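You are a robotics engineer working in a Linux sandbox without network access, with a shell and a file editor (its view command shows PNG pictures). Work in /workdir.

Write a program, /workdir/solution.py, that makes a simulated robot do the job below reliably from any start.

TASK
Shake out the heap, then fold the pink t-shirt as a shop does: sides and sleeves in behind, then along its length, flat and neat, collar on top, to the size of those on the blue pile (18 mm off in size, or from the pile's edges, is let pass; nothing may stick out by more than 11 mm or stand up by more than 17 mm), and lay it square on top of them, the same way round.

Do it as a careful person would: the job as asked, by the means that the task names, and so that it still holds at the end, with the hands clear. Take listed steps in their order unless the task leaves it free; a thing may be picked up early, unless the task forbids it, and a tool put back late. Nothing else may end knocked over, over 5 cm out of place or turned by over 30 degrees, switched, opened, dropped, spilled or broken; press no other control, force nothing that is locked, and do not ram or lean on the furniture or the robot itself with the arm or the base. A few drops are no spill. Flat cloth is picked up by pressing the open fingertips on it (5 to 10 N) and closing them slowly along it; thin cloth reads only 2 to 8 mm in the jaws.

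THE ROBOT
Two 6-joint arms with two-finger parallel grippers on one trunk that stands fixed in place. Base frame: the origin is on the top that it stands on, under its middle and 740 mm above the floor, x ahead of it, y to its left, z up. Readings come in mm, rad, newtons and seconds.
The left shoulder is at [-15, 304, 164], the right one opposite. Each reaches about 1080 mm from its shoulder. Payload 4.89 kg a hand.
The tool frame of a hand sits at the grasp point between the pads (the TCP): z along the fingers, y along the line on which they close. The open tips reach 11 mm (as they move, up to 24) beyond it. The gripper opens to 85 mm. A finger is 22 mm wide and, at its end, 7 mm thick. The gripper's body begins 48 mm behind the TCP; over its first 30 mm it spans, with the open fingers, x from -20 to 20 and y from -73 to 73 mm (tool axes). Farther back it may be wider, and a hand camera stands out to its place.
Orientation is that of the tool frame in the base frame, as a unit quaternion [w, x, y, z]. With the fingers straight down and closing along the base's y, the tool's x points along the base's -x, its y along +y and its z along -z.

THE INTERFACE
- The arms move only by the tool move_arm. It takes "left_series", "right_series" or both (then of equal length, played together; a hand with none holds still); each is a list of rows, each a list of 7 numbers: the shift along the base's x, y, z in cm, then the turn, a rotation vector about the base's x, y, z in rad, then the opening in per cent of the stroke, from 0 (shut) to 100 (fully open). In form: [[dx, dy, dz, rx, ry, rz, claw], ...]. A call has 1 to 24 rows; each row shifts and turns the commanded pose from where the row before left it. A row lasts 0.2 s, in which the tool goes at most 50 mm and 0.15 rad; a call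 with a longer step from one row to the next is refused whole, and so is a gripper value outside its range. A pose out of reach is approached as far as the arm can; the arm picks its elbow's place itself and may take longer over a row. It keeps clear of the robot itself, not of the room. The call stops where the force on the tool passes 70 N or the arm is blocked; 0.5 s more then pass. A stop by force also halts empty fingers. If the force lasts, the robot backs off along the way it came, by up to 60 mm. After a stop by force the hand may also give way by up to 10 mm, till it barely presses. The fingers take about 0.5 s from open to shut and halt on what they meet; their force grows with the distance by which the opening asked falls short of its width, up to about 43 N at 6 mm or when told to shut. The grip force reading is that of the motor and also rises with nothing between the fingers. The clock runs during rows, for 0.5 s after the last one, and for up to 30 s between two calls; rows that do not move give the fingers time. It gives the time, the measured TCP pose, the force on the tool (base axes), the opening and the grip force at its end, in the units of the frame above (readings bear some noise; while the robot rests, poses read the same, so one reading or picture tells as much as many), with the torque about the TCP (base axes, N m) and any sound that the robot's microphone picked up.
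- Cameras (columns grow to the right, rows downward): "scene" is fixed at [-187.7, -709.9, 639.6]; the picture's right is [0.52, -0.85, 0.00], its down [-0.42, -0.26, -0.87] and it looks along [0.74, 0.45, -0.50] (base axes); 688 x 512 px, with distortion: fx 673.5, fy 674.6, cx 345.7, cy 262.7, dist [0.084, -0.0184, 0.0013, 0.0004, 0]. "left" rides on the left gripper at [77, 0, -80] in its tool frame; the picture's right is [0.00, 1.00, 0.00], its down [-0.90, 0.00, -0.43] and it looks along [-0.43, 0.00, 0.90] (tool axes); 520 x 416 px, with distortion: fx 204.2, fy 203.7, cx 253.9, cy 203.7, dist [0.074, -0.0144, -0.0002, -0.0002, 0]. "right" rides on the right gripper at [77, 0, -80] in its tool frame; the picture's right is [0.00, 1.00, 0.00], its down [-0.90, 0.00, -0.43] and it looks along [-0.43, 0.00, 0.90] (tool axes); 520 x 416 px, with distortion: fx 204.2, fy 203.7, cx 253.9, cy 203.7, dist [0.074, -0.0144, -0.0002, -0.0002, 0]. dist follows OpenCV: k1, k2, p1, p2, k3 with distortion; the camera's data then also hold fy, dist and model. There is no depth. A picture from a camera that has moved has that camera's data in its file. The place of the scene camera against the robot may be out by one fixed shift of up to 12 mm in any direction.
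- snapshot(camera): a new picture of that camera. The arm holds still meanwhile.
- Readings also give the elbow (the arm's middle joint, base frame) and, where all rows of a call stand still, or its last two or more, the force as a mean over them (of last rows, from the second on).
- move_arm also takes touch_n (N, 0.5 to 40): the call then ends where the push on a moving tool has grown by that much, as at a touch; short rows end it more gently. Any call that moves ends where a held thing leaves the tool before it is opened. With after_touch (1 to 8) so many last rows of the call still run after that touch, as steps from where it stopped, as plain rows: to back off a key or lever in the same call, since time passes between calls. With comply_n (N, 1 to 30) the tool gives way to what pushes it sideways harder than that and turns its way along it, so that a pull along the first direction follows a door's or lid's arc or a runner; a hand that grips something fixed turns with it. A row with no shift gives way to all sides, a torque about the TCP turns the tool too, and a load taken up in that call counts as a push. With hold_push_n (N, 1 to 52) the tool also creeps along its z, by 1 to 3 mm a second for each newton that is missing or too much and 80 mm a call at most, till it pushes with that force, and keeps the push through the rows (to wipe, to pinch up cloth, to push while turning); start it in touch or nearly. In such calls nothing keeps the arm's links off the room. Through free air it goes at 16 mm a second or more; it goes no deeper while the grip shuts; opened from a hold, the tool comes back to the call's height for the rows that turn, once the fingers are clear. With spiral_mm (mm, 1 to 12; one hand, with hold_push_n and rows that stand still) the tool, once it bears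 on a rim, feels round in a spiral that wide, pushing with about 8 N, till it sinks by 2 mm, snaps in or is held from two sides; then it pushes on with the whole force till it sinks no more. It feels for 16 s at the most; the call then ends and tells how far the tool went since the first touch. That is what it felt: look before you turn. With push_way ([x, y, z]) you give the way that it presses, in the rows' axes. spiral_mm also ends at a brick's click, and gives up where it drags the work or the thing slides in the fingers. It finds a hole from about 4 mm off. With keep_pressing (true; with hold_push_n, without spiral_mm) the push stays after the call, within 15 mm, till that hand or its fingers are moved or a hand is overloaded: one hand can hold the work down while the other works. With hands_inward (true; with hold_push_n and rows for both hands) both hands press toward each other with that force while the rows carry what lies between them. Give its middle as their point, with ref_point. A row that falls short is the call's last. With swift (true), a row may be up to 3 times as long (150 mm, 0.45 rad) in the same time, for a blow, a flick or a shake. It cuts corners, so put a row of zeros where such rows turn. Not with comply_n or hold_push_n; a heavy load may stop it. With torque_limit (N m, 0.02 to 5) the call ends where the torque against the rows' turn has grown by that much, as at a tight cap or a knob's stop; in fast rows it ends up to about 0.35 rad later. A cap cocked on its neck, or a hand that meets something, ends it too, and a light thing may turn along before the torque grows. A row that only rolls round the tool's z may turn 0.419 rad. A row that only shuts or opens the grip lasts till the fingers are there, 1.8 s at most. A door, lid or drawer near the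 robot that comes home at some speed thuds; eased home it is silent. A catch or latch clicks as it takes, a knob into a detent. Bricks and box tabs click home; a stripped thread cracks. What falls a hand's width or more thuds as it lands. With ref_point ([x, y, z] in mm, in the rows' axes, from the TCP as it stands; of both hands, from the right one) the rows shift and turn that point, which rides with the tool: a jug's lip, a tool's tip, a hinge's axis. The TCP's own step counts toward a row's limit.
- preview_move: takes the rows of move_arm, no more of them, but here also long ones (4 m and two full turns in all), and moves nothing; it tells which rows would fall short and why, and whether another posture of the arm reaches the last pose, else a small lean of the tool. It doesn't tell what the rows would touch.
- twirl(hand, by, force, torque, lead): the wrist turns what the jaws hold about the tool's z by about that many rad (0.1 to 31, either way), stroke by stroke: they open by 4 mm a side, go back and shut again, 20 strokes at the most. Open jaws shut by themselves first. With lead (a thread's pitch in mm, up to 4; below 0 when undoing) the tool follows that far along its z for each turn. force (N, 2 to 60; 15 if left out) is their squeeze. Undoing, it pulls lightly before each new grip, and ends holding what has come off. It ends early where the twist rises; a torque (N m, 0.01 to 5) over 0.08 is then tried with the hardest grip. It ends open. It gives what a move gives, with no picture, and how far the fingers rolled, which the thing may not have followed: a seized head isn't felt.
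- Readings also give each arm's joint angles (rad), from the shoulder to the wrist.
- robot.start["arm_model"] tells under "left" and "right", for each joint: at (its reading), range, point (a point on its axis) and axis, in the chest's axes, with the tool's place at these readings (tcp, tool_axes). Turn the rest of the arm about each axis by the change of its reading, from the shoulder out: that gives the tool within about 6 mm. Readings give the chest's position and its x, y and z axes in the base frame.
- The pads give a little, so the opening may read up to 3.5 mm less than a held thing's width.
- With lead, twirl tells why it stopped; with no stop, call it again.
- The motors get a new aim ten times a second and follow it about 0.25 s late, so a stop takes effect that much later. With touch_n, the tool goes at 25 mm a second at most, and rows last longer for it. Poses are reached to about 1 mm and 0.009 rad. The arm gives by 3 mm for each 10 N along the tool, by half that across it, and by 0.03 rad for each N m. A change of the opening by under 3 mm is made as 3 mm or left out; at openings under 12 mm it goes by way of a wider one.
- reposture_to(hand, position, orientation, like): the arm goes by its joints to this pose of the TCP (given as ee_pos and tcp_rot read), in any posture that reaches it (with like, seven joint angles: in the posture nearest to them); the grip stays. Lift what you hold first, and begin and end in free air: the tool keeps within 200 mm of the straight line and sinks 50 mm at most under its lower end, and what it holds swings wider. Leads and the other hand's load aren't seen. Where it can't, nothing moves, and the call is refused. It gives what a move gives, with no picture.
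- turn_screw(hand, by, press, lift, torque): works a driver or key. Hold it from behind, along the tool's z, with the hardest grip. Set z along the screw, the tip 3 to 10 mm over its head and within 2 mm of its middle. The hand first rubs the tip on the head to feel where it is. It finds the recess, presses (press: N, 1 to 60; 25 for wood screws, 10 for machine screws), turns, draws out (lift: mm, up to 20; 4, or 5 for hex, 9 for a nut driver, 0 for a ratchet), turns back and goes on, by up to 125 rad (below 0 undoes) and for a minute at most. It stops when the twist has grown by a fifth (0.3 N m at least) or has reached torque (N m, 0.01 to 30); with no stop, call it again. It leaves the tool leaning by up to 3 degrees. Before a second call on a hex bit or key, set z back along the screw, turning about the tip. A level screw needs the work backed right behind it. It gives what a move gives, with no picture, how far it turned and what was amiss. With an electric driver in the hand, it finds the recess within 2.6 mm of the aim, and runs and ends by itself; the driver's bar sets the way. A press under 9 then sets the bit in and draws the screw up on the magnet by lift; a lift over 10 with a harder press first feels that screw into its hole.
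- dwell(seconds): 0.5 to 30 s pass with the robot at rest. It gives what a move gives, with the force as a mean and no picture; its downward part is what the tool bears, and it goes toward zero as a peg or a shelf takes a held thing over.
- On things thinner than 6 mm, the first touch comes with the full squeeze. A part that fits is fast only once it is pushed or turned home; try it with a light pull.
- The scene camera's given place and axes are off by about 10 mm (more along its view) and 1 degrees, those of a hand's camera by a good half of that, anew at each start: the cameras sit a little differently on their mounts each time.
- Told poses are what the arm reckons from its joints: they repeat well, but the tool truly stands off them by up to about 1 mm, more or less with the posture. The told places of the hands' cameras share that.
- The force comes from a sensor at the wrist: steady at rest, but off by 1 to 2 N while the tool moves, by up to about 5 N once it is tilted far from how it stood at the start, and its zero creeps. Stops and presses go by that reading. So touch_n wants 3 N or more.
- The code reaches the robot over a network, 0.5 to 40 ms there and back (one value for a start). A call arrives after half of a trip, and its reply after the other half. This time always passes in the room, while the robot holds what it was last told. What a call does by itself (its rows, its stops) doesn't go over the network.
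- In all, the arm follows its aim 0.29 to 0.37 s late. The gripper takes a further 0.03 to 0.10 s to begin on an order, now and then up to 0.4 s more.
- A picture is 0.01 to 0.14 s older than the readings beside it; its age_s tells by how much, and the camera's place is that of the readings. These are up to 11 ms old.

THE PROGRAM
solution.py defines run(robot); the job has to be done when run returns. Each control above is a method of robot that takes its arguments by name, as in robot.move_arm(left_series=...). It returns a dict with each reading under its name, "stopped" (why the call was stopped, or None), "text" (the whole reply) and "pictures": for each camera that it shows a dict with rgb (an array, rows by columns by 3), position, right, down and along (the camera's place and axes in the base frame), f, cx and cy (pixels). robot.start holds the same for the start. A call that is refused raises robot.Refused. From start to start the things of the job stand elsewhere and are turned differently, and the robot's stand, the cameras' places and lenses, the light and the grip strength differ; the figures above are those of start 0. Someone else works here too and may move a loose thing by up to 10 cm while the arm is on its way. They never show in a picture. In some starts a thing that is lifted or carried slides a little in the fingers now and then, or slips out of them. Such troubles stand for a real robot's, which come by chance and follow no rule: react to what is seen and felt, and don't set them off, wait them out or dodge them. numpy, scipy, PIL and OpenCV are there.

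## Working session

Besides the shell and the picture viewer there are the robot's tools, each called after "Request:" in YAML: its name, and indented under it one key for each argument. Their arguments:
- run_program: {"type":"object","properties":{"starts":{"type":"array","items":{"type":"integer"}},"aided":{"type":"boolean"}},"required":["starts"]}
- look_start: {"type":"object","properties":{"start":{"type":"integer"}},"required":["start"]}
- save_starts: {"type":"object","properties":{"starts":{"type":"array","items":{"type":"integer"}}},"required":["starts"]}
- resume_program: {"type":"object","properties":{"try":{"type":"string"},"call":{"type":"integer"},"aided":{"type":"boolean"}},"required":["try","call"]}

Start 0 reads:
time: 0.0
left_ee_pos: [557.0, -64.1, 307.2]
left_tcp_rot: [-0.001, 0.002, 1.0, -0.001]
left_contact_force: [0.0, 0.0, 0.0]
left_torque: [0.0, 0.0, 0.0]
left_width: 85.3
left_finger_force: 0.0
left_joint angles: [0.578, 0.461, 0.0, 1.1, 1.559, 1.567, 0.572]
left_elbow: [213.9, 310.9, 545.1]
right_ee_pos: [471.7, -649.3, 270.9]
right_tcp_rot: [0.001, 0.0, 1.0, 0.0]
right_contact_force: [0.0, 0.0, 0.0]
right_torque: [0.0, 0.0, 0.0]
right_width: 85.3
right_finger_force: 0.0
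right_joint angles: [-0.796, -0.079, 0.0, 1.841, 1.765, 1.571, -0.798]
right_elbow: [41.9, -391.1, 588.0]
chest position: [0.1, 0.1, 164.2]
chest axes: [[1.0, 0.0, 0.0], [0.0, 1.0, 0.0], [0.0, 0.0, 1.0]]
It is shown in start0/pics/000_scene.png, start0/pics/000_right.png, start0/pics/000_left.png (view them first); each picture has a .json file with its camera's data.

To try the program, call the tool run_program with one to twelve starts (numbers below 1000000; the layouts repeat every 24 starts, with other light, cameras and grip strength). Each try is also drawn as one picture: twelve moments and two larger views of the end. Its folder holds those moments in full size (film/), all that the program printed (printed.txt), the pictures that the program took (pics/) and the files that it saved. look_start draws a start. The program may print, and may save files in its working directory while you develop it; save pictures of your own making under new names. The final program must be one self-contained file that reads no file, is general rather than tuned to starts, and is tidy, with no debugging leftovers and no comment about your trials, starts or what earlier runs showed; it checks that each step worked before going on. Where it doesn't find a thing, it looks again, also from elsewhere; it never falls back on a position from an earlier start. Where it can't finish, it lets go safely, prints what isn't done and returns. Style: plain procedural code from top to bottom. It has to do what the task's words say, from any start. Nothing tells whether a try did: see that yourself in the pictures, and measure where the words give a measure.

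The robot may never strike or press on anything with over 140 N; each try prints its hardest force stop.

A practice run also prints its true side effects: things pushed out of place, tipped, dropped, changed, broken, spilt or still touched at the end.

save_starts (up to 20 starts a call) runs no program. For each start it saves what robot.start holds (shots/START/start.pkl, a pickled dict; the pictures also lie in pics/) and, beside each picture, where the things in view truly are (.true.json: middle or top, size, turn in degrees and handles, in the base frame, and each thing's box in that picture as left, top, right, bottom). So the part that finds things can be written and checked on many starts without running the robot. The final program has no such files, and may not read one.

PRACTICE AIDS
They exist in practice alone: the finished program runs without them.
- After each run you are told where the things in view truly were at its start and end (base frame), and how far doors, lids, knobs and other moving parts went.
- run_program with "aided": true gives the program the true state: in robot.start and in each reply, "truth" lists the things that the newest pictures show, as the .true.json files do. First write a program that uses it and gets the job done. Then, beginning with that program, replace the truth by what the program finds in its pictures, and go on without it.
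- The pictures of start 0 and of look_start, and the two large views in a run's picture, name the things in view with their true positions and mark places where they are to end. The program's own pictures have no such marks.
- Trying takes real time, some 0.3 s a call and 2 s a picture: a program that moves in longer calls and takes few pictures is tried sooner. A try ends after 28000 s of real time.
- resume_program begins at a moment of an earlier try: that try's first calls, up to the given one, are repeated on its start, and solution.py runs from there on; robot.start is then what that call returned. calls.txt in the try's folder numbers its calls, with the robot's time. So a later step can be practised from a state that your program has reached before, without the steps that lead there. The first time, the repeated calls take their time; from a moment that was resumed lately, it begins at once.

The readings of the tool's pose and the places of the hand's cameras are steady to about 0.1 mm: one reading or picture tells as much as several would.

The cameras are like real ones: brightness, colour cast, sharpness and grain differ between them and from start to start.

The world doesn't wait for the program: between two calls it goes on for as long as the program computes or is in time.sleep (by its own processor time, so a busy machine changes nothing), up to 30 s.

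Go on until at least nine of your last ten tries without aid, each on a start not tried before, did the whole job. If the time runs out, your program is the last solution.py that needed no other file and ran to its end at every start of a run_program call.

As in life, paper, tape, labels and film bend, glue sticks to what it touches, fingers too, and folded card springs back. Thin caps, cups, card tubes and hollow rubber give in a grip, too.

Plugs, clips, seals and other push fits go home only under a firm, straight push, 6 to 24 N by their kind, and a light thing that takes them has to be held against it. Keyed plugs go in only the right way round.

```bash
cd /workdir; ls -laR . | head -50; cat start0/pics/*.json; nproc; free -g; python3 -V; python3 -c "import cv2, scipy, numpy; print(cv2.__version__, scipy.__version__, numpy.__version__)"
```

```text
.:
total 16
drwxr-xr-x  4 agent agent 4096 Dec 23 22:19 .
drwxr-xr-x 22 root  root  4096 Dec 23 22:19 ..
drwxr-xr-x  2 agent agent 4096 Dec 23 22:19 pics
drwxr-xr-x  3 agent agent 4096 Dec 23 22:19 start0

./pics:
total 8
drwxr-xr-x 2 agent agent 4096 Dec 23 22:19 .
drwxr-xr-x 4 agent agent 4096 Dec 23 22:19 ..

./start0:
total 12
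drwxr-xr-x 3 agent agent 4096 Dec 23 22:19 .
drwxr-xr-x 4 agent agent 4096 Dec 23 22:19 ..
drwxr-xr-x 2 agent agent 4096 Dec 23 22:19 pics

./start0/pics:
total 944
drwxr-xr-x 2 agent agent   4096 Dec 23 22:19 .
drwxr-xr-x 3 agent agent   4096 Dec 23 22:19 ..
-rw-r--r-- 1 agent agent    270 Jan  1  1970 000_left.json
-rw-r--r-- 1 agent agent 256776 Jan  1  1970 000_left.png
-rw-r--r-- 1 agent agent    271 Jan  1  1970 000_right.json
-rw-r--r-- 1 agent agent 247197 Jan  1  1970 000_right.png
-rw-r--r-- 1 agent agent    274 Jan  1  1970 000_scene.json
-rw-r--r-- 1 agent agent 438210 Jan  1  1970 000_scene.png
{"position": [480.6, -63.6, 386.7], "right": [0.0036, 1.0, -0.0037], "down": [0.9037, -0.0016, 0.428], "along": [0.428, -0.0049, -0.9037], "f": 204.2, "cx": 253.9, "cy": 203.7, "fy": 203.7, "dist": [0.074, -0.0144, -0.0002, -0.0002, 0], "model": "radial", "age_s": 0.05}{"position": [394.7, -649.2, 350.6], "right": [0.0002, 1.0, -0.0017], "down": [0.9023, 0.0006, 0.431], "along": [0.431, -0.0016, -0.9023], "f": 204.2, "cx": 253.9, "cy": 203.7, "fy": 203.7, "dist": [0.074, -0.0144, -0.0002, -0.0002, 0], "model": "radial", "age_s": 0.048}{"position": [-187.7, -709.9, 639.6], "right": [0.5205, -0.8539, 0.0], "down": [-0.4245, -0.2588, -0.8677], "along": [0.7409, 0.4516, -0.4971], "f": 673.5, "cx": 345.7, "cy": 262.7, "fy": 674.6, "dist": [0.084, -0.0184, 0.0013, 0.0004, 0], "model": "radial", "age_s": 0.045}2
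               total        used        free      shared  buff/cache   available
Mem:               3           0           3           0           0           3
Swap:              0           0           0
Python 3.13.15
4.12.0 1.16.1 2.3.5
```

View /workdir/start0/pics/000_scene.png

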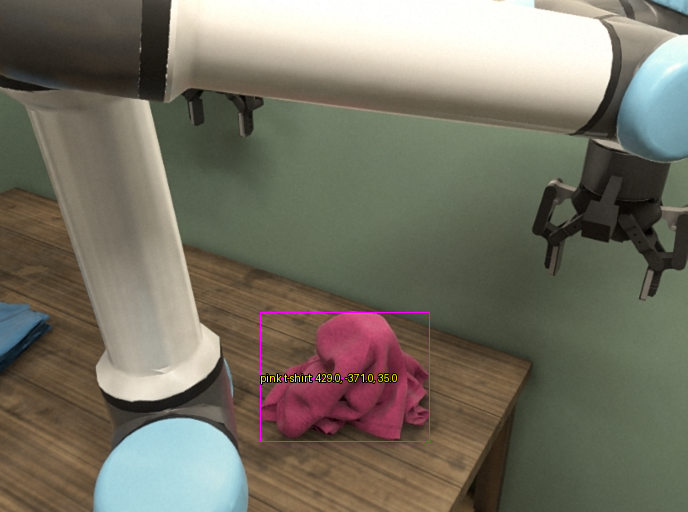

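View /workdir/start0/pics/000_right.png

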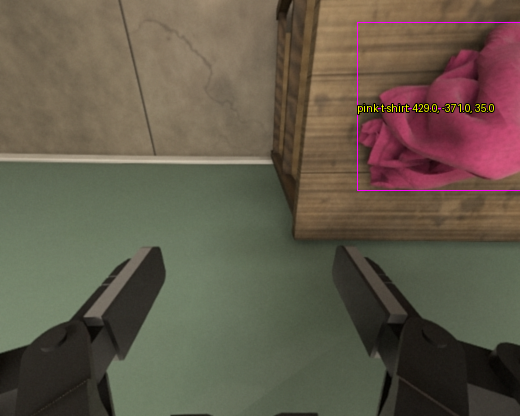

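View /workdir/start0/pics/000_left.png

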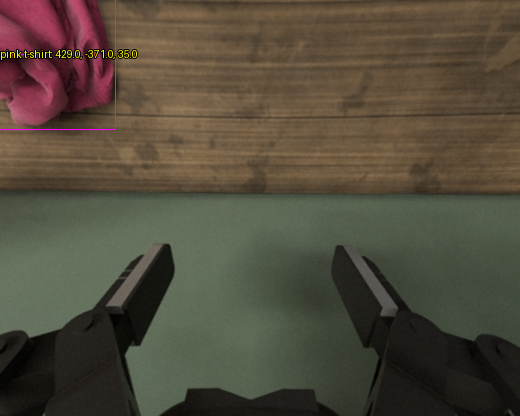

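Request:
save_starts:
  starts: [0,1,2,3,4,5,6,7,8,9,10,11]

```text
shots/0: start.pkl, pics/000_scene.true.json, pics/000_right.true.json, pics/000_left.true.json
shots/1: start.pkl, pics/000_scene.true.json, pics/000_right.true.json, pics/000_left.true.json
shots/2: start.pkl, pics/000_scene.true.json, pics/000_right.true.json, pics/000_left.true.json
shots/3: start.pkl, pics/000_scene.true.json, pics/000_right.true.json, pics/000_left.true.json
shots/4: start.pkl, pics/000_scene.true.json, pics/000_right.true.json, pics/000_left.true.json
shots/5: start.pkl, pics/000_scene.true.json, pics/000_right.true.json, pics/000_left.true.json
shots/6: start.pkl, pics/000_scene.true.json, pics/000_right.true.json, pics/000_left.true.json
shots/7: start.pkl, pics/000_scene.true.json, pics/000_right.true.json, pics/000_left.true.json
shots/8: start.pkl, pics/000_scene.true.json, pics/000_right.true.json, pics/000_left.true.json
shots/9: start.pkl, pics/000_scene.true.json, pics/000_right.true.json, pics/000_left.true.json
shots/10: start.pkl, pics/000_scene.true.json, pics/000_right.true.json, pics/000_left.true.json
shots/11: start.pkl, pics/000_scene.true.json, pics/000_right.true.json, pics/000_left.true.json
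```

Request:
look_start:
  start: 1

```text
time: 0.0
left_ee_pos: [560.3, -28.5, 312.8]
left_tcp_rot: [0.0, 0.0, 1.0, 0.0]
left_contact_force: [0.0, 0.0, 0.0]
left_torque: [0.0, 0.0, 0.0]
left_width: 85.1
left_finger_force: 0.0
left_joint angles: [0.531, 0.403, 0.0, 1.169, 1.571, 1.571, 0.531]
left_elbow: [200.3, 330.1, 554.9]
right_ee_pos: [513.1, -282.1, 271.4]
right_tcp_rot: [0.0, 0.0, 1.0, 0.0]
right_contact_force: [0.0, 0.0, 0.0]
right_torque: [0.0, 0.0, 0.0]
right_width: 85.1
right_finger_force: 0.0
right_joint angles: [0.009, -0.072, 0.0, 1.834, 1.761, 1.571, 0.009]
right_elbow: [28.9, -413.0, 588.0]
chest position: [-0.0, 0.1, 164.1]
chest axes: [[1.0, 0.0, 0.0], [0.0, 1.0, 0.0], [0.0, 0.0, 1.0]]
pictures: runs/002_start1/pics/000_scene.png, runs/002_start1/pics/000_right.png, runs/002_start1/pics/000_left.png
```

```bash
cd /workdir; for i in 0 1 2; do for f in shots/$i/pics/*.true.json; do echo $f; cat $f; echo; done; done; python3 -c "
import pickle
d=pickle.load(open('shots/0/start.pkl','rb'))
for k,v in d.items():
    if k=='pictures':
        for c,p in v.items(): print(c,{a:(b if a!='rgb' else b.shape) for a,b in p.items()})
    else: print(k,repr(v))
"
```

```text
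shots/0/pics/000_left.true.json
{"time_s": 0.0, "things": [{"name": "pink t-shirt", "centre": [429.0, -371.0, 35.0], "corners": [[328.0, -292.0, 4.0], [391.0, -468.0, 6.0], [525.0, -443.0, 7.0], [476.0, -290.0, 10.0]], "top_z": 128.0, "own_corners": [[349.0, -359.0, 2.0], [426.0, -348.0, 1.0], [435.0, -471.0, 1.0], [376.0, -292.0, 3.0]], "lies_open": 0.17, "neck": [516.0, -432.0, 2.0], "box": [-23, -18, 115, 129]}]}
shots/0/pics/000_right.true.json
{"time_s": 0.0, "things": [{"name": "pink t-shirt", "centre": [429.0, -371.0, 35.0], "corners": [[328.0, -292.0, 4.0], [391.0, -468.0, 6.0], [525.0, -443.0, 7.0], [476.0, -290.0, 10.0]], "top_z": 128.0, "own_corners": [[349.0, -359.0, 2.0], [426.0, -348.0, 1.0], [435.0, -471.0, 1.0], [376.0, -292.0, 3.0]], "lies_open": 0.17, "neck": [516.0, -432.0, 2.0], "box": [357, 22, 530, 190]}]}
shots/0/pics/000_scene.true.json
{"time_s": 0.0, "things": [{"name": "pink t-shirt", "centre": [429.0, -371.0, 35.0], "corners": [[328.0, -292.0, 4.0], [391.0, -468.0, 6.0], [525.0, -443.0, 7.0], [476.0, -290.0, 10.0]], "top_z": 128.0, "own_corners": [[349.0, -359.0, 2.0], [426.0, -348.0, 1.0], [435.0, -471.0, 1.0], [376.0, -292.0, 3.0]], "lies_open": 0.17, "neck": [516.0, -432.0, 2.0], "box": [260, 312, 429, 441]}]}
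shots/1/pics/000_left.true.json
{"time_s": 0.0, "things": [{"name": "pink t-shirt", "centre": [393.0, -245.0, 35.0], "corners": [[282.0, -182.0, 4.0], [370.0, -347.0, 6.0], [499.0, -304.0, 7.0], [428.0, -159.0, 10.0]], "top_z": 128.0, "own_corners": [[313.0, -244.0, 2.0], [388.0, -223.0, 1.0], [414.0, -343.0, 1.0], [330.0, -175.0, 3.0]], "lies_open": 0.17, "neck": [488.0, -294.0, 2.0], "box": [-21, -18, 173, 117]}]}
shots/1/pics/000_right.true.json
{"time_s": 0.0, "things": [{"name": "pink t-shirt", "centre": [393.0, -245.0, 35.0], "corners": [[282.0, -182.0, 4.0], [370.0, -347.0, 6.0], [499.0, -304.0, 7.0], [428.0, -159.0, 10.0]], "top_z": 128.0, "own_corners": [[313.0, -244.0, 2.0], [388.0, -223.0, 1.0], [414.0, -343.0, 1.0], [330.0, -175.0, 3.0]], "lies_open": 0.17, "neck": [488.0, -294.0, 2.0], "box": [202, -12, 354, 151]}]}
shots/1/pics/000_scene.true.json
{"time_s": 0.0, "things": [{"name": "pink t-shirt", "centre": [393.0, -245.0, 35.0], "corners": [[282.0, -182.0, 4.0], [370.0, -347.0, 6.0], [499.0, -304.0, 7.0], [428.0, -159.0, 10.0]], "top_z": 128.0, "own_corners": [[313.0, -244.0, 2.0], [388.0, -223.0, 1.0], [414.0, -343.0, 1.0], [330.0, -175.0, 3.0]], "lies_open": 0.17, "neck": [488.0, -294.0, 2.0], "box": [292, 317, 515, 492]}]}
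shots/2/pics/000_left.true.json
{"time_s": 0.0, "things": [{"name": "pink t-shirt", "centre": [400.0, -235.0, 35.0], "corners": [[284.0, -181.0, 4.0], [385.0, -338.0, 6.0], [510.0, -284.0, 7.0], [427.0, -145.0, 10.0]], "top_z": 128.0, "own_corners": [[319.0, -240.0, 2.0], [392.0, -213.0, 1.0], [428.0, -331.0, 1.0], [331.0, -170.0, 3.0]], "lies_open": 0.17, "neck": [498.0, -275.0, 2.0], "box": [91, 84, 213, 216]}, {"name": "folded blue t-shirt", "centre": [196.0, 188.0, 31.0], "size": [215.0, 244.0, 21.0], "yaw": -110.0, "tilt": 0, "foot_top_z": [21.0, 41.0], "box": [341, -18, 531, 123]}, {"name": "folded blue t-shirt", "centre": [206.0, 190.0, 10.0], "size": [215.0, 244.0, 21.0], "yaw": -112.0, "tilt": 0, "foot_top_z": [-2.0, 22.0], "box": [337, -15, 459, 128]}]}
shots/2/pics/000_right.true.json
{"time_s": 0.0, "things": [{"name": "pink t-shirt", "centre": [400.0, -235.0, 35.0], "corners": [[284.0, -181.0, 4.0], [385.0, -338.0, 6.0], [510.0, -284.0, 7.0], [427.0, -145.0, 10.0]], "top_z": 128.0, "own_corners": [[319.0, -240.0, 2.0], [392.0, -213.0, 1.0], [428.0, -331.0, 1.0], [331.0, -170.0, 3.0]], "lies_open": 0.17, "neck": [498.0, -275.0, 2.0], "box": [346, 13, 530, 178]}, {"name": "folded blue t-shirt", "centre": [196.0, 188.0, 31.0], "size": [215.0, 244.0, 21.0], "yaw": -110.0, "tilt": 0, "foot_top_z": [21.0, 41.0]}, {"name": "folded blue t-shirt", "centre": [206.0, 190.0, 10.0], "size": [215.0, 244.0, 21.0], "yaw": -112.0, "tilt": 0, "foot_top_z": [-2.0, 22.0]}]}
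shots/2/pics/000_scene.true.json
{"time_s": 0.0, "things": [{"name": "pink t-shirt", "centre": [400.0, -235.0, 35.0], "corners": [[284.0, -181.0, 4.0], [385.0, -338.0, 6.0], [510.0, -284.0, 7.0], [427.0, -145.0, 10.0]], "top_z": 128.0, "own_corners": [[319.0, -240.0, 2.0], [392.0, -213.0, 1.0], [428.0, -331.0, 1.0], [331.0, -170.0, 3.0]], "lies_open": 0.17, "neck": [498.0, -275.0, 2.0], "box": [264, 281, 452, 425]}, {"name": "folded blue t-shirt", "centre": [196.0, 188.0, 31.0], "size": [215.0, 244.0, 21.0], "yaw": -110.0, "tilt": 0, "foot_top_z": [21.0, 41.0], "box": [76, 189, 207, 251]}, {"name": "folded blue t-shirt", "centre": [206.0, 190.0, 10.0], "size": [215.0, 244.0, 21.0], "yaw": -112.0, "tilt": 0, "foot_top_z": [-2.0, 22.0], "box": [113, 204, 214, 258]}]}
stopped None
text 'time: 0.0\nleft_ee_pos: [557.0, -64.1, 307.2]\nleft_tcp_rot: [-0.001, 0.002, 1.0, -0.001]\nleft_contact_force: [0.0, 0.0, 0.0]\nleft_torque: [0.0, 0.0, 0.0]\nleft_width: 85.3\nleft_finger_force: 0.0\nleft_joint angles: [0.578, 0.461, 0.0, 1.1, 1.559, 1.567, 0.572]\nleft_elbow: [213.9, 310.9, 545.1]\nright_ee_pos: [471.7, -649.3, 270.9]\nright_tcp_rot: [0.001, 0.0, 1.0, 0.0]\nright_contact_force: [0.0, 0.0, 0.0]\nright_torque: [0.0, 0.0, 0.0]\nright_width: 85.3\nright_finger_force: 0.0\nright_joint angles: [-0.796, -0.079, 0.0, 1.841, 1.765, 1.571, -0.798]\nright_elbow: [41.9, -391.1, 588.0]\nchest position: [0.1, 0.1, 164.2]\nchest axes: [[1.0, 0.0, 0.0], [0.0, 1.0, 0.0], [0.0, 0.0, 1.0]]'
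time 0.0
left_ee_pos [557.0, -64.1, 307.2]
left_tcp_rot [-0.001, 0.002, 1.0, -0.001]
left_contact_force [0.0, 0.0, 0.0]
left_torque [0.0, 0.0, 0.0]
left_width 85.3
left_finger_force 0.0
left_joint angles [0.578, 0.461, 0.0, 1.1, 1.559, 1.567, 0.572]
left_elbow [213.9, 310.9, 545.1]
right_ee_pos [471.7, -649.3, 270.9]
right_tcp_rot [0.001, 0.0, 1.0, 0.0]
right_contact_force [0.0, 0.0, 0.0]
right_torque [0.0, 0.0, 0.0]
right_width 85.3
right_finger_force 0.0
right_joint angles [-0.796, -0.079, 0.0, 1.841, 1.765, 1.571, -0.798]
right_elbow [41.9, -391.1, 588.0]
chest position [0.1, 0.1, 164.2]
chest axes [[1.0, 0.0, 0.0], [0.0, 1.0, 0.0], [0.0, 0.0, 1.0]]
scene {'position': array([-187.7, -709.9,  639.6]), 'right': array([ 0.5205, -0.8539,  0.    ]), 'down': array([-0.4245, -0.2588, -0.8677]), 'along': array([ 0.7409,  0.4516, -0.4971]), 'f': 673.5, 'cx': 345.7, 'cy': 262.7, 'fy': 674.6, 'dist': array([ 0.084 , -0.0184,  0.0013,  0.0004,  0.    ]), 'model': 'radial', 'age_s': 0.045, 'rgb': (512, 688, 3)}
right {'position': array([ 394.7, -649.2,  350.6]), 'right': array([ 2.0e-04,  1.0e+00, -1.7e-03]), 'down': array([9.023e-01, 6.000e-04, 4.310e-01]), 'along': array([ 0.431 , -0.0016, -0.9023]), 'f': 204.2, 'cx': 253.9, 'cy': 203.7, 'fy': 203.7, 'dist': array([ 0.074 , -0.0144, -0.0002, -0.0002,  0.    ]), 'model': 'radial', 'age_s': 0.048, 'rgb': (416, 520, 3)}
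left {'position': array([480.6, -63.6, 386.7]), 'right': array([ 0.0036,  1.    , -0.0037]), 'down': array([ 0.9037, -0.0016,  0.428 ]), 'along': array([ 0.428 , -0.0049, -0.9037]), 'f': 204.2, 'cx': 253.9, 'cy': 203.7, 'fy': 203.7, 'dist': array([ 0.074 , -0.0144, -0.0002, -0.0002,  0.    ]), 'model': 'radial', 'age_s': 0.05, 'rgb': (416, 520, 3)}
arm_model {'left': {'at': [0.57701, 0.46042, 0.0, 1.09903, 1.55893, 1.56748, 0.57334], 'range': [[-2.96706, 2.96706], [-1.65806, 1.95477], [0.0, 0.0], [0.03491, 2.86234], [-1.15192, 4.76475], [-2.96706, 2.96706], [-3.05433, 3.05433]], 'point': [[60.0, 420.0, 0.0], [-15.3, 304.3, 0.0], [-15.3, 304.3, 0.0], [214.4, 311.1, 380.8], [542.9, 97.3, 385.3], [473.6, -9.1, 385.3], [557.2, -64.0, 285.3]], 'axis': [[0.0, 0.0, -1.0], [0.5456, 0.8381, 0.0], [0.0, 0.0, 0.0], [0.5456, 0.8381, 0.0], [-0.5456, -0.8381, 0.0], [0.8381, -0.5456, -0.0004], [0.0022, 0.0025, 1.0]], 'slides': [False, False, False, False, False, False, False], 'tcp': [556.9, -64.3, 143.2], 'tool_axes': [[-1.0, 0.0038, 0.0022], [0.0038, 1.0, -0.0025], [-0.0022, -0.0025, -1.0]]}, 'right': {'at': [-0.79674, -0.07871, 0.0, 1.84202, 1.76435, 1.57027, -0.79674], 'range': [[-2.96706, 2.96706], [-1.65806, 1.95477], [0.0, 0.0], [0.03491, 2.86234], [-1.15192, 4.76475], [-2.96706, 2.96706], [-3.05433, 3.05433]], 'point': [[60.0, -420.0, 0.0], [158.7, -323.5, 0.0], [158.7, -323.5, 0.0], [41.6, -391.2, 423.7], [310.6, -666.3, 348.7], [401.4, -577.6, 348.7], [471.5, -649.1, 248.9]], 'axis': [[0.0, 0.0, 1.0], [0.7151, 0.6991, 0.0], [0.0, 0.0, 0.0], [0.7151, 0.6991, 0.0], [-0.7151, -0.6991, 0.0], [-0.6991, 0.7151, -0.0011], [0.0011, -0.0005, -1.0]], 'slides': [False, False, False, False, False, False, False], 'tcp': [471.6, -649.2, 106.8], 'tool_axes': [[-1.0, 0.0, -0.0011], [0.0, 1.0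, -0.0005], [0.0011, -0.0005, -1.0]]}}
```

Request:
save_starts:
  starts: [12,13,14,15,16,17,18,19,20,21,22,23]

```text
shots/12: start.pkl, pics/000_scene.true.json, pics/000_right.true.json, pics/000_left.true.json
shots/13: start.pkl, pics/000_scene.true.json, pics/000_right.true.json, pics/000_left.true.json
shots/14: start.pkl, pics/000_scene.true.json, pics/000_right.true.json, pics/000_left.true.json
shots/15: start.pkl, pics/000_scene.true.json, pics/000_right.true.json, pics/000_left.true.json
shots/16: start.pkl, pics/000_scene.true.json, pics/000_right.true.json, pics/000_left.true.json
shots/17: start.pkl, pics/000_scene.true.json, pics/000_right.true.json, pics/000_left.true.json
shots/18: start.pkl, pics/000_scene.true.json, pics/000_right.true.json, pics/000_left.true.json
shots/19: start.pkl, pics/000_scene.true.json, pics/000_right.true.json, pics/000_left.true.json
shots/20: start.pkl, pics/000_scene.true.json, pics/000_right.true.json, pics/000_left.true.json
shots/21: start.pkl, pics/000_scene.true.json, pics/000_right.true.json, pics/000_left.true.json
shots/22: start.pkl, pics/000_scene.true.json, pics/000_right.true.json, pics/000_left.true.json
shots/23: start.pkl, pics/000_scene.true.json, pics/000_right.true.json, pics/000_left.true.json
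```

```bash
cd /workdir; mkdir -p tmp; cat > tmp/sheet.py <<'E'
import pickle, json, numpy as np, cv2, glob
ims=[]
for i in range(24):
    d=pickle.load(open(f'shots/{i}/start.pkl','rb'))
    th={}
    for f in glob.glob(f'shots/{i}/pics/*.true.json'):
        for t in json.load(open(f))['things']:
            th[(t['name'],tuple(t['centre']))]=t
    print(i, 'L',d['left_ee_pos'],'R',d['right_ee_pos'], d['pictures']['scene']['position'], d['arm_model']['left']['point'][0], d['chest position'])
    for t in th.values():
        print('   ',{k:v for k,v in t.items() if k not in('box','corners')})
    im=cv2.resize(d['pictures']['scene']['rgb'],(344,256))[:,:,::-1].copy()
    cv2.putText(im,str(i),(5,20),0,0.7,(0,255,255),2)
    ims.append(im)
cv2.imwrite('tmp/sheet.png',np.vstack([np.hstack(ims[r*6:r*6+6]) for r in range(4)]))
E
python3 tmp/sheet.py
```

```text
0 L [557.0, -64.1, 307.2] R [471.7, -649.3, 270.9] [-187.7 -709.9  639.6] [60.0, 420.0, 0.0] [0.1, 0.1, 164.2]
    {'name': 'pink t-shirt', 'centre': [429.0, -371.0, 35.0], 'top_z': 128.0, 'own_corners': [[349.0, -359.0, 2.0], [426.0, -348.0, 1.0], [435.0, -471.0, 1.0], [376.0, -292.0, 3.0]], 'lies_open': 0.17, 'neck': [516.0, -432.0, 2.0]}
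1 L [560.3, -28.5, 312.8] R [513.1, -282.1, 271.4] [  31.9 -576.2  633.7] [60.0, 420.0, 0.0] [-0.0, 0.1, 164.1]
    {'name': 'pink t-shirt', 'centre': [393.0, -245.0, 35.0], 'top_z': 128.0, 'own_corners': [[313.0, -244.0, 2.0], [388.0, -223.0, 1.0], [414.0, -343.0, 1.0], [330.0, -175.0, 3.0]], 'lies_open': 0.17, 'neck': [488.0, -294.0, 2.0]}
2 L [383.1, -64.5, 303.2] R [460.8, -502.2, 312.0] [ 144.5 -757.4  709. ] [60.0, 420.0, 0.0] [-0.0, -0.1, 164.0]
    {'name': 'pink t-shirt', 'centre': [400.0, -235.0, 35.0], 'top_z': 128.0, 'own_corners': [[319.0, -240.0, 2.0], [392.0, -213.0, 1.0], [428.0, -331.0, 1.0], [331.0, -170.0, 3.0]], 'lies_open': 0.17, 'neck': [498.0, -275.0, 2.0]}
    {'name': 'folded blue t-shirt', 'centre': [196.0, 188.0, 31.0], 'size': [215.0, 244.0, 21.0], 'yaw': -110.0, 'tilt': 0, 'foot_top_z': [21.0, 41.0]}
    {'name': 'folded blue t-shirt', 'centre': [206.0, 190.0, 10.0], 'size': [215.0, 244.0, 21.0], 'yaw': -112.0, 'tilt': 0, 'foot_top_z': [-2.0, 22.0]}
3 L [472.4, -47.3, 281.6] R [409.0, -441.3, 338.4] [   1.5 -576.2  733.9] [60.0, 420.0, 0.0] [-0.1, -0.1, 163.9]
    {'name': 'pink t-shirt', 'centre': [364.0, -376.0, 35.0], 'top_z': 128.0, 'own_corners': [[287.0, -352.0, 2.0], [365.0, -353.0, 1.0], [355.0, -476.0, 1.0], [324.0, -290.0, 3.0]], 'lies_open': 0.17, 'neck': [441.0, -450.0, 2.0]}
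4 L [384.2, -55.8, 320.6] R [521.6, -561.9, 315.1] [-400.1 -809.7  834.6] [60.0, 420.0, 0.0] [0.1, 0.0, 164.1]
    {'name': 'pink t-shirt', 'centre': [390.0, -349.0, 35.0], 'top_z': 128.0, 'own_corners': [[309.0, -352.0, 2.0], [383.0, -327.0, 1.0], [416.0, -445.0, 1.0], [323.0, -282.0, 3.0]], 'lies_open': 0.17, 'neck': [487.0, -392.0, 2.0]}
    {'name': 'folded blue t-shirt', 'centre': [213.0, 202.0, 31.0], 'size': [215.0, 244.0, 21.0], 'yaw': -77.0, 'tilt': 0, 'foot_top_z': [21.0, 41.0]}
    {'name': 'folded blue t-shirt', 'centre': [224.0, 214.0, 10.0], 'size': [215.0, 244.0, 21.0], 'yaw': -79.0, 'tilt': 0, 'foot_top_z': [-2.0, 22.0]}
5 L [467.3, -83.2, 299.2] R [401.9, -547.5, 299.0] [ 423.  -899.1  618.5] [60.0, 420.0, 0.0] [0.0, -0.2, 163.9]
    {'name': 'pink t-shirt', 'centre': [312.0, -327.0, 35.0], 'top_z': 128.0, 'own_corners': [[233.0, -312.0, 2.0], [311.0, -304.0, 1.0], [315.0, -427.0, 1.0], [262.0, -246.0, 3.0]], 'lies_open': 0.17, 'neck': [397.0, -391.0, 2.0]}
6 L [560.6, -5.5, 333.0] R [544.8, -573.3, 374.6] [ 246.5 -901.   706.9] [60.0, 420.0, 0.0] [0.0, -0.0, 163.9]
    {'name': 'pink t-shirt', 'centre': [405.0, -296.0, 35.0], 'top_z': 128.0, 'own_corners': [[330.0, -324.0, 2.0], [392.0, -277.0, 1.0], [460.0, -380.0, 1.0], [320.0, -254.0, 3.0]], 'lies_open': 0.17, 'neck': [511.0, -307.0, 2.0]}
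7 L [384.5, -54.6, 341.4] R [363.9, -519.4, 307.7] [ 500.1 -762.9  689.5] [60.0, 420.0, 0.0] [-0.0, 0.0, 163.7]
    {'name': 'pink t-shirt', 'centre': [367.0, -318.0, 35.0], 'top_z': 128.0, 'own_corners': [[286.0, -323.0, 2.0], [360.0, -296.0, 1.0], [394.0, -414.0, 1.0], [298.0, -252.0, 3.0]], 'lies_open': 0.17, 'neck': [465.0, -359.0, 2.0]}
    {'name': 'folded blue t-shirt', 'centre': [201.0, 205.0, 31.0], 'size': [215.0, 244.0, 21.0], 'yaw': -101.0, 'tilt': 0, 'foot_top_z': [21.0, 41.0]}
8 L [385.0, -46.0, 296.5] R [468.9, -512.9, 289.2] [ 178.4 -802.7  670.7] [60.0, 420.0, 0.0] [-0.0, -0.0, 163.9]
    {'name': 'pink t-shirt', 'centre': [400.0, -286.0, 35.0], 'top_z': 127.0, 'own_corners': [[320.0, -298.0, 2.0], [391.0, -265.0, 1.0], [436.0, -380.0, 1.0], [326.0, -227.0, 3.0]], 'lies_open': 0.17, 'neck': [501.0, -319.0, 2.0]}
    {'name': 'folded blue t-shirt', 'centre': [166.0, 174.0, 31.0], 'size': [215.0, 244.0, 21.0], 'yaw': -90.0, 'tilt': 0, 'foot_top_z': [21.0, 41.0]}
    {'name': 'folded blue t-shirt', 'centre': [175.0, 177.0, 10.0], 'size': [215.0, 244.0, 21.0], 'yaw': -93.0, 'tilt': 0, 'foot_top_z': [-2.0, 22.0]}
9 L [473.2, -36.2, 299.3] R [438.8, -578.8, 305.1] [335.7 203.4 775.4] [60.0, 420.0, 0.0] [-0.0, -0.1, 163.9]
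    {'name': 'pink t-shirt', 'centre': [299.0, -353.0, 35.0], 'top_z': 128.0, 'own_corners': [[220.0, -335.0, 2.0], [298.0, -330.0, 1.0], [297.0, -453.0, 1.0], [252.0, -271.0, 3.0]], 'lies_open': 0.18, 'neck': [380.0, -421.0, 2.0]}
10 L [384.5, -55.5, 320.4] R [368.7, -478.4, 280.2] [ 508.5 -618.7  748.6] [60.0, 420.0, 0.0] [-0.1, 0.2, 163.7]
    {'name': 'pink t-shirt', 'centre': [402.0, -379.0, 35.0], 'top_z': 128.0, 'own_corners': [[322.0, -371.0, 2.0], [399.0, -356.0, 1.0], [414.0, -478.0, 1.0], [345.0, -303.0, 3.0]], 'lies_open': 0.17, 'neck': [492.0, -435.0, 2.0]}
    {'name': 'folded blue t-shirt', 'centre': [167.0, 199.0, 31.0], 'size': [215.0, 244.0, 21.0], 'yaw': -79.0, 'tilt': 0, 'foot_top_z': [21.0, 41.0]}
11 L [467.7, -81.6, 352.8] R [424.8, -575.5, 267.5] [ 332.4 -775.7  804.6] [60.0, 420.0, 0.0] [0.2, -0.0, 164.0]
    {'name': 'pink t-shirt', 'centre': [415.0, -355.0, 35.0], 'top_z': 128.0, 'own_corners': [[340.0, -383.0, 2.0], [402.0, -336.0, 1.0], [470.0, -439.0, 1.0], [330.0, -312.0, 3.0]], 'lies_open': 0.18, 'neck': [521.0, -366.0, 2.0]}
12 L [383.9, -57.9, 350.2] R [421.7, -623.2, 375.1] [-283.9 -638.4  611.9] [60.0, 420.0, 0.0] [-0.0, -0.0, 164.0]
    {'name': 'pink t-shirt', 'centre': [347.0, -383.0, 35.0], 'top_z': 128.0, 'own_corners': [[269.0, -362.0, 2.0], [347.0, -360.0, 1.0], [342.0, -483.0, 1.0], [303.0, -299.0, 3.0]], 'lies_open': 0.17, 'neck': [426.0, -453.0, 2.0]}
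    {'name': 'folded blue t-shirt', 'centre': [197.0, 170.0, 31.0], 'size': [215.0, 244.0, 21.0], 'yaw': -78.0, 'tilt': 0, 'foot_top_z': [21.0, 41.0]}
13 L [469.9, -67.5, 269.0] R [491.2, -639.1, 272.6] [-102.7 -801.   640.8] [60.0, 420.0, 0.0] [0.1, -0.1, 164.1]
    {'name': 'pink t-shirt', 'centre': [349.0, -315.0, 35.0], 'top_z': 128.0, 'own_corners': [[278.0, -278.0, 2.0], [355.0, -293.0, 1.0], [323.0, -412.0, 1.0], [325.0, -224.0, 3.0]], 'lies_open': 0.17, 'neck': [411.0, -401.0, 2.0]}
14 L [467.3, -86.5, 333.2] R [554.3, -572.4, 273.7] [-174.7 -664.7  577.7] [60.0, 420.0, 0.0] [0.2, -0.1, 164.1]
    {'name': 'pink t-shirt', 'centre': [416.0, -316.0, 35.0], 'top_z': 128.0, 'own_corners': [[335.0, -315.0, 2.0], [410.0, -294.0, 1.0], [436.0, -414.0, 1.0], [352.0, -246.0, 3.0]], 'lies_open': 0.17, 'neck': [510.0, -365.0, 2.0]}
    {'name': 'folded blue t-shirt', 'centre': [212.0, 79.0, 31.0], 'size': [215.0, 244.0, 21.0], 'yaw': -80.0, 'tilt': 0, 'foot_top_z': [21.0, 41.0]}
    {'name': 'folded blue t-shirt', 'centre': [223.0, 92.0, 10.0], 'size': [215.0, 244.0, 21.0], 'yaw': -82.0, 'tilt': 0, 'foot_top_z': [-2.0, 22.0]}
15 L [557.9, -54.7, 308.2] R [447.3, -597.3, 312.1] [435.3 131.4 824.1] [60.0, 420.0, 0.0] [0.0, -0.0, 164.0]
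    {'name': 'pink t-shirt', 'centre': [380.0, -385.0, 35.0], 'top_z': 127.0, 'own_corners': [[301.0, -370.0, 2.0], [379.0, -362.0, 1.0], [383.0, -485.0, 1.0], [330.0, -304.0, 3.0]], 'lies_open': 0.17, 'neck': [465.0, -449.0, 2.0]}
16 L [383.0, -63.6, 342.6] R [364.1, -495.5, 353.5] [  87.4 -828.5  640.1] [60.0, 420.0, 0.0] [0.1, -0.0, 163.9]
    {'name': 'pink t-shirt', 'centre': [261.0, -343.0, 35.0], 'top_z': 128.0, 'own_corners': [[185.0, -317.0, 2.0], [263.0, -320.0, 1.0], [249.0, -443.0, 1.0], [224.0, -257.0, 3.0]], 'lies_open': 0.17, 'neck': [335.0, -420.0, 2.0]}
17 L [474.4, -23.3, 282.8] R [411.2, -559.8, 268.1] [373.4 160.5 806. ] [60.0, 420.0, 0.0] [0.1, 0.1, 163.8]
    {'name': 'pink t-shirt', 'centre': [336.0, -295.0, 35.0], 'top_z': 128.0, 'own_corners': [[256.0, -287.0, 2.0], [333.0, -272.0, 1.0], [349.0, -394.0, 1.0], [279.0, -220.0, 3.0]], 'lies_open': 0.17, 'neck': [427.0, -351.0, 2.0]}
18 L [474.6, -5.1, 268.6] R [494.7, -584.7, 288.7] [-517.6 -713.1  786.7] [60.0, 420.0, 0.0] [0.1, 0.2, 164.1]
    {'name': 'pink t-shirt', 'centre': [379.0, -356.0, 35.0], 'top_z': 128.0, 'own_corners': [[299.0, -367.0, 2.0], [370.0, -335.0, 1.0], [414.0, -450.0, 1.0], [306.0, -296.0, 3.0]], 'lies_open': 0.17, 'neck': [480.0, -390.0, 2.0]}
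    {'name': 'folded blue t-shirt', 'centre': [216.0, 155.0, 31.0], 'size': [215.0, 244.0, 21.0], 'yaw': -72.0, 'tilt': 0, 'foot_top_z': [21.0, 41.0]}
    {'name': 'folded blue t-shirt', 'centre': [225.0, 169.0, 10.0], 'size': [215.0, 244.0, 21.0], 'yaw': -74.0, 'tilt': 0, 'foot_top_z': [-2.0, 22.0]}
19 L [467.5, -84.5, 356.3] R [425.1, -640.6, 363.9] [-105.  -695.2  754.9] [60.0, 420.0, 0.0] [-0.1, -0.0, 164.0]
    {'name': 'pink t-shirt', 'centre': [384.0, -380.0, 35.0], 'top_z': 128.0, 'own_corners': [[303.0, -381.0, 2.0], [378.0, -358.0, 1.0], [406.0, -478.0, 1.0], [320.0, -311.0, 3.0]], 'lies_open': 0.17, 'neck': [480.0, -427.0, 2.0]}
20 L [561.1, -24.5, 331.3] R [360.6, -554.7, 367.8] [  96.3 -797.9  727.7] [60.0, 420.0, 0.0] [-0.0, 0.1, 164.2]
    {'name': 'pink t-shirt', 'centre': [420.0, -306.0, 35.0], 'top_z': 128.0, 'own_corners': [[340.0, -306.0, 2.0], [415.0, -284.0, 1.0], [441.0, -404.0, 1.0], [357.0, -236.0, 3.0]], 'lies_open': 0.17, 'neck': [515.0, -354.0, 2.0]}
21 L [384.8, -56.2, 315.8] R [506.2, -602.5, 339.6] [-215.9 -704.6  639.3] [60.0, 420.0, 0.0] [-0.0, -0.1, 164.0]
    {'name': 'pink t-shirt', 'centre': [368.0, -331.0, 35.0], 'top_z': 128.0, 'own_corners': [[294.0, -299.0, 2.0], [372.0, -308.0, 1.0], [349.0, -430.0, 1.0], [337.0, -242.0, 3.0]], 'lies_open': 0.17, 'neck': [436.0, -413.0, 2.0]}
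    {'name': 'folded blue t-shirt', 'centre': [150.0, 191.0, 31.0], 'size': [215.0, 244.0, 21.0], 'yaw': -96.0, 'tilt': 0, 'foot_top_z': [21.0, 41.0]}
22 L [385.5, -49.1, 316.8] R [442.0, -486.6, 301.0] [-112.8 -730.   602.7] [60.0, 420.0, 0.0] [-0.0, -0.0, 164.1]
    {'name': 'pink t-shirt', 'centre': [318.0, -286.0, 35.0], 'top_z': 128.0, 'own_corners': [[238.0, -272.0, 2.0], [316.0, -263.0, 1.0], [323.0, -386.0, 1.0], [266.0, -206.0, 3.0]], 'lies_open': 0.17, 'neck': [404.0, -348.0, 2.0]}
23 L [474.7, -13.6, 269.1] R [485.4, -515.9, 304.9] [325.9 300.7 708.7] [60.0, 420.0, 0.0] [0.1, -0.0, 163.8]
    {'name': 'pink t-shirt', 'centre': [326.0, -318.0, 35.0], 'top_z': 128.0, 'own_corners': [[247.0, -331.0, 2.0], [317.0, -297.0, 1.0], [364.0, -411.0, 1.0], [251.0, -260.0, 3.0]], 'lies_open': 0.17, 'neck': [428.0, -349.0, 2.0]}
```

View /workdir/tmp/sheet.png

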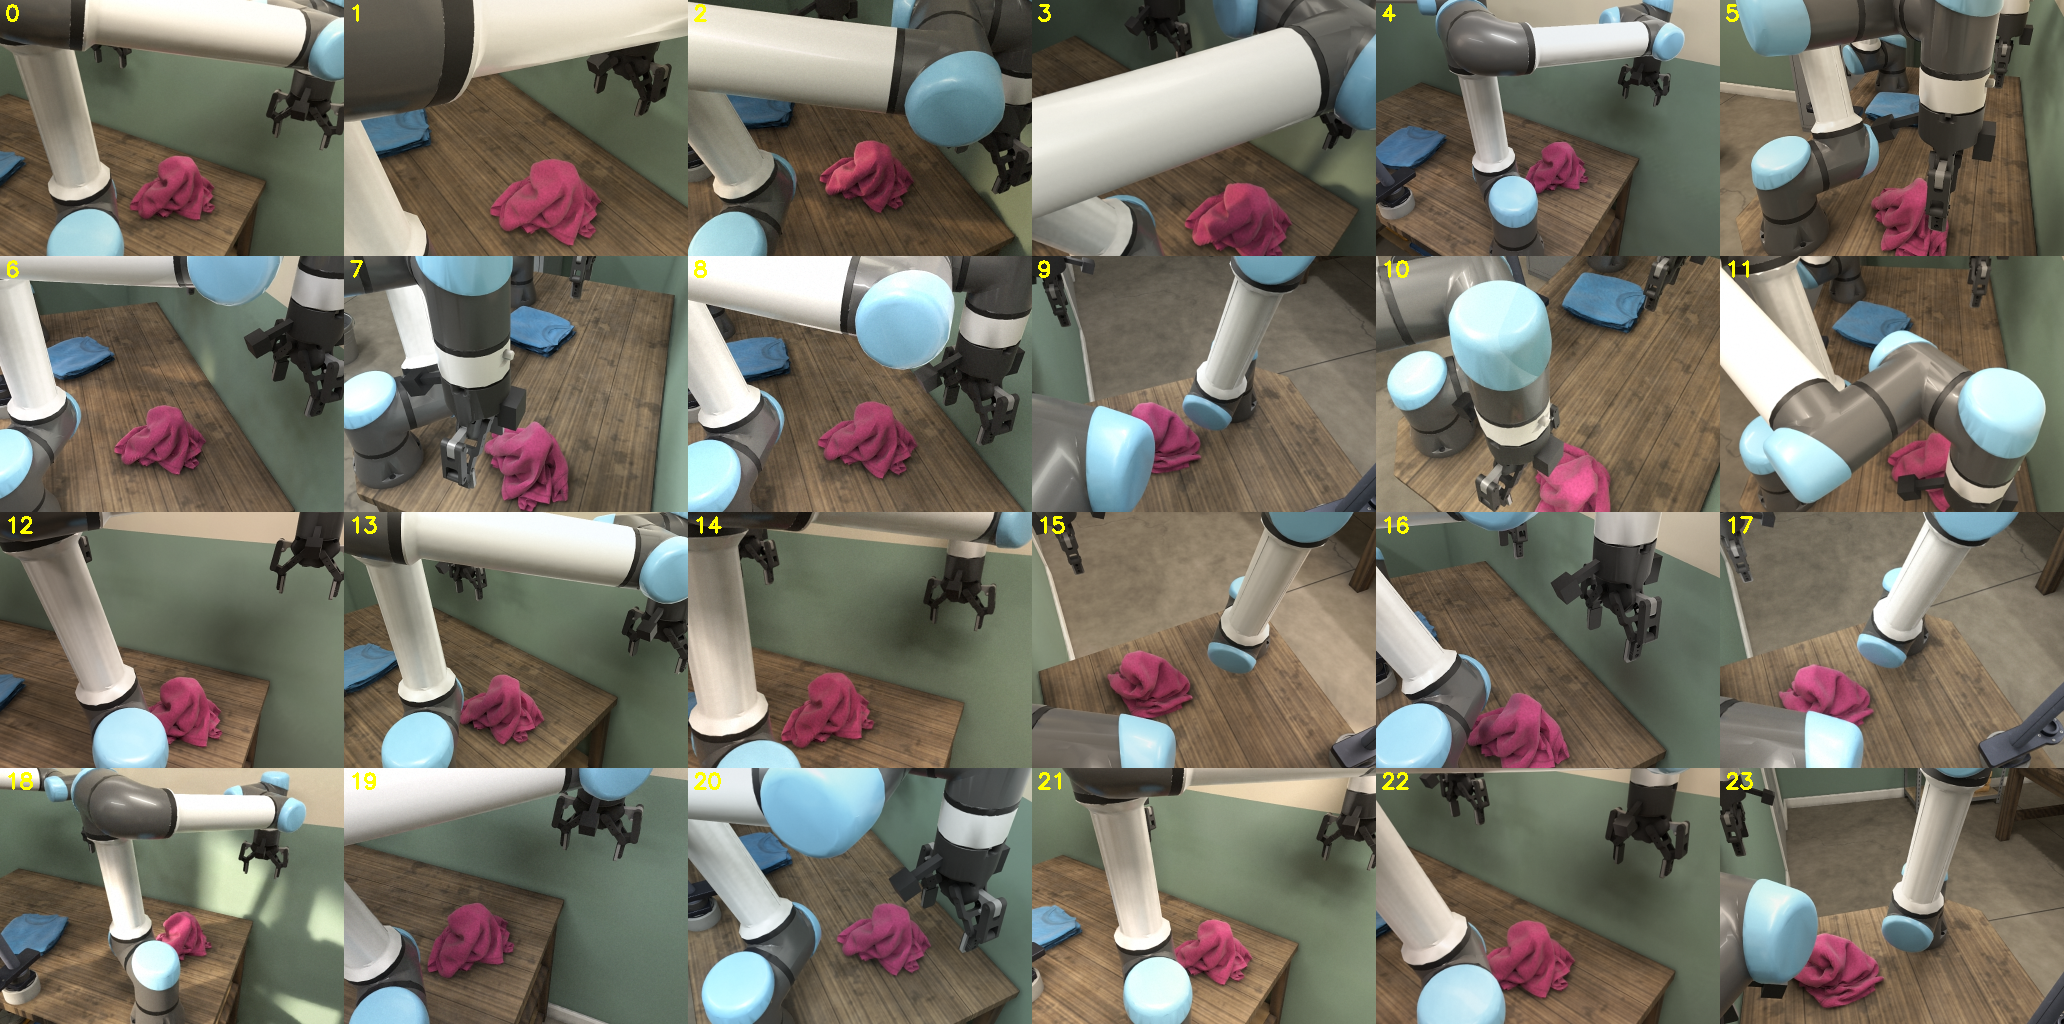

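```bash
cd /workdir; cat > lib.py <<'E'
import numpy as np, cv2, time
from scipy.spatial.transform import Rotation as Rot
E
cat > solution.py <<'E'
import numpy as np, cv2, time, pickle
from scipy.spatial.transform import Rotation as Rot

def rot_of(q): return Rot.from_quat([q[1],q[2],q[3],q[0]])
DOWN = Rot.from_matrix(np.diag([-1.,1,-1]))
def run(robot):
    st = robot.start
    print([a for a in dir(robot) if not a.startswith('_')])
    cur = {h:[np.array(st[h+'_ee_pos'],float), rot_of(st[h+'_tcp_rot']), 100.] for h in ('left','right')}
    def go(**kw):
        n=1
        for h,(p,r,g) in kw.items():
            n=max(n,int(np.ceil(np.linalg.norm(np.array(p)-cur[h][0])/45)),int(np.ceil((r*cur[h][1].inv()).magnitude()/0.14)))
        args={}
        for h,(p,r,g) in kw.items():
            d=(np.array(p)-cur[h][0])/n/10; w=(r*cur[h][1].inv()).as_rotvec()/n
            args[h+'_series']=[[*map(float,d),*map(float,w),g]]*n
            cur[h]=[np.array(p,float),r,g]
        t=time.time()
        out=robot.move_arm(**args)
        print(out['text'], list(out['pictures'].keys()) if 'pictures' in out else None, time.time()-t)
        return out
    def snap(c):
        t=time.time()
        o=robot.snapshot(camera=c); print(o['text'], o.keys(), time.time()-t); return o
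    tilt=Rot.from_rotvec([0,0.44,0])*DOWN
    go(left=([350,200,550],tilt,100), right=([350,-250,550],tilt,100))
    snap('left'); snap('right'); snap('scene')
    go(left=([250,180,250],tilt,100))
    snap('left')
    go(left=([400,450,550],tilt,100), right=([350,-50,650],tilt,100))
    snap('left'); snap('right'); snap('scene')
E
```

```text
(no output)
```

Request:
run_program:
  starts: [0]
  aided: true

```text
start 0: the program ran to its end; ended at 8 s after 10 calls; force stops 0; side effects: none; picture: runs/004_start0/film.png
truly, at the start (base frame, mm): pink t-shirt middle [429.0, -371.0, 35.0], its own corners (two of the hem, then the upper outer ends) [[349.0, -359.0, 2.0], [426.0, -348.0, 1.0], [435.0, -471.0, 1.0], [376.0, -292.0, 3.0]], the middle of its top edge [516.0, -432.0, 2.0], 17% lying open
truly, at the end (base frame, mm): pink t-shirt middle [429.0, -371.0, 35.0], its own corners (two of the hem, then the upper outer ends) [[349.0, -359.0, 2.0], [426.0, -348.0, 1.0], [435.0, -471.0, 1.0], [376.0, -292.0, 3.0]], the middle of its top edge [516.0, -432.0, 2.0], 17% lying open
1, 164.2]
chest axes: [[1.0, 0.0001, -0.0001], [-0.0001, 1.0, 0.0], [0.0001, 0.0, 1.0]] [] 4.790722131729126
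taken dict_keys(['stopped', 'text', 'taken', 'truth', 'pictures']) 1.4721980094909668
taken dict_keys(['stopped', 'text', 'taken', 'truth', 'pictures']) 1.0110845565795898
taken dict_keys(['stopped', 'text', 'taken', 'truth', 'pictures']) 1.2179524898529053
time: 5.5
left_ee_pos: [250.6, 179.7, 249.4]
left_tcp_rot: [-0.218, -0.001, 0.976, -0.001]
left_contact_force: [0.1, 0.1, 1.2]
left_torque: [0.02, -0.07, -0.01]
left_width: 85.3
left_finger_force: 0.0
left_joint angles: [0.323, -0.295, 0.0, 2.023, 1.309, 1.433, 0.297]
left_elbow: [-59.0, 453.0, 571.1]
right_ee_pos: [349.9, -250.1, 550.5]
right_tcp_rot: [-0.219, -0.001, 0.976, 0.0]
right_contact_force: [-0.3, -1.9, -0.5]
right_torque: [0.29, -0.01, -0.13]
right_width: 85.3
right_finger_force: 0.2
right_joint angles: [0.091, -0.014, 0.0, 0.979, 0.525, 1.532, 0.08]
right_elbow: [54.1, -413.9, 589.1]
left joints allow a turn about the tool's z of: [3.316, -2.618]
chest position: [0.1, 0.1, 164.2]
chest axes: [[1.0, 0.0001, 0.0], [-0.0001, 1.0, 0.0], [0.0, 0.0, 1.0]] [] 2.827568292617798
taken dict_keys(['stopped', 'text', 'taken', 'truth', 'pictures']) 1.2464780807495117
time: 7.8
left_ee_pos: [370.7, 395.9, 489.7]
left_tcp_rot: [-0.216, -0.002, 0.976, -0.003]
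left_contact_force: [0.0, 0.1, 1.0]
left_torque: [0.0, -0.1, 0.0]
left_width: 85.3
left_finger_force: 0.1
left_joint angles: [-0.276, -0.133, 0.0, 1.269, 0.716, 1.679, -0.25]
left_elbow: [7.7, 398.1, 585.0]
right_ee_pos: [350.0, -105.7, 621.6]
right_tcp_rot: [-0.217, -0.001, 0.976, 0.0]
right_contact_force: [-0.3, -1.8, -0.7]
right_torque: [0.28, 0.02, -0.11]
right_width: 85.3
right_finger_force: 0.1
right_joint angles: [0.405, 0.483, 0.0, 0.038, 0.115, 1.403, 0.37]
right_elbow: [239.0, -335.8, 540.0]
right hand out of reach, approached as far as the arm can: row 8 (row 8: joint 3 at its end (1 is at the shoulder); short by 19.0 mm and 0.0 rad)
left joints allow a turn about the tool's z of: [2.793, -3.316]
right joints allow a turn about the tool's z of: [2.618, -3.316]
chest position: [0.1, 0.1, 164.2]
chest axes: [[1.0, 0.0001, 0.0], [-0.0001, 1.0, 0.0], [0.0, 0.0, 1.0]] [] 3.135561943054199
taken dict_keys(['stopped', 'text', 'taken', 'truth', 'pictures']) 1.1279714107513428
taken dict_keys(['stopped', 'text', 'taken', 'truth', 'pictures']) 0.8245849609375
taken dict_keys(['stopped', 'text', 'taken', 'truth', 'pictures']) 0.982551097869873
```

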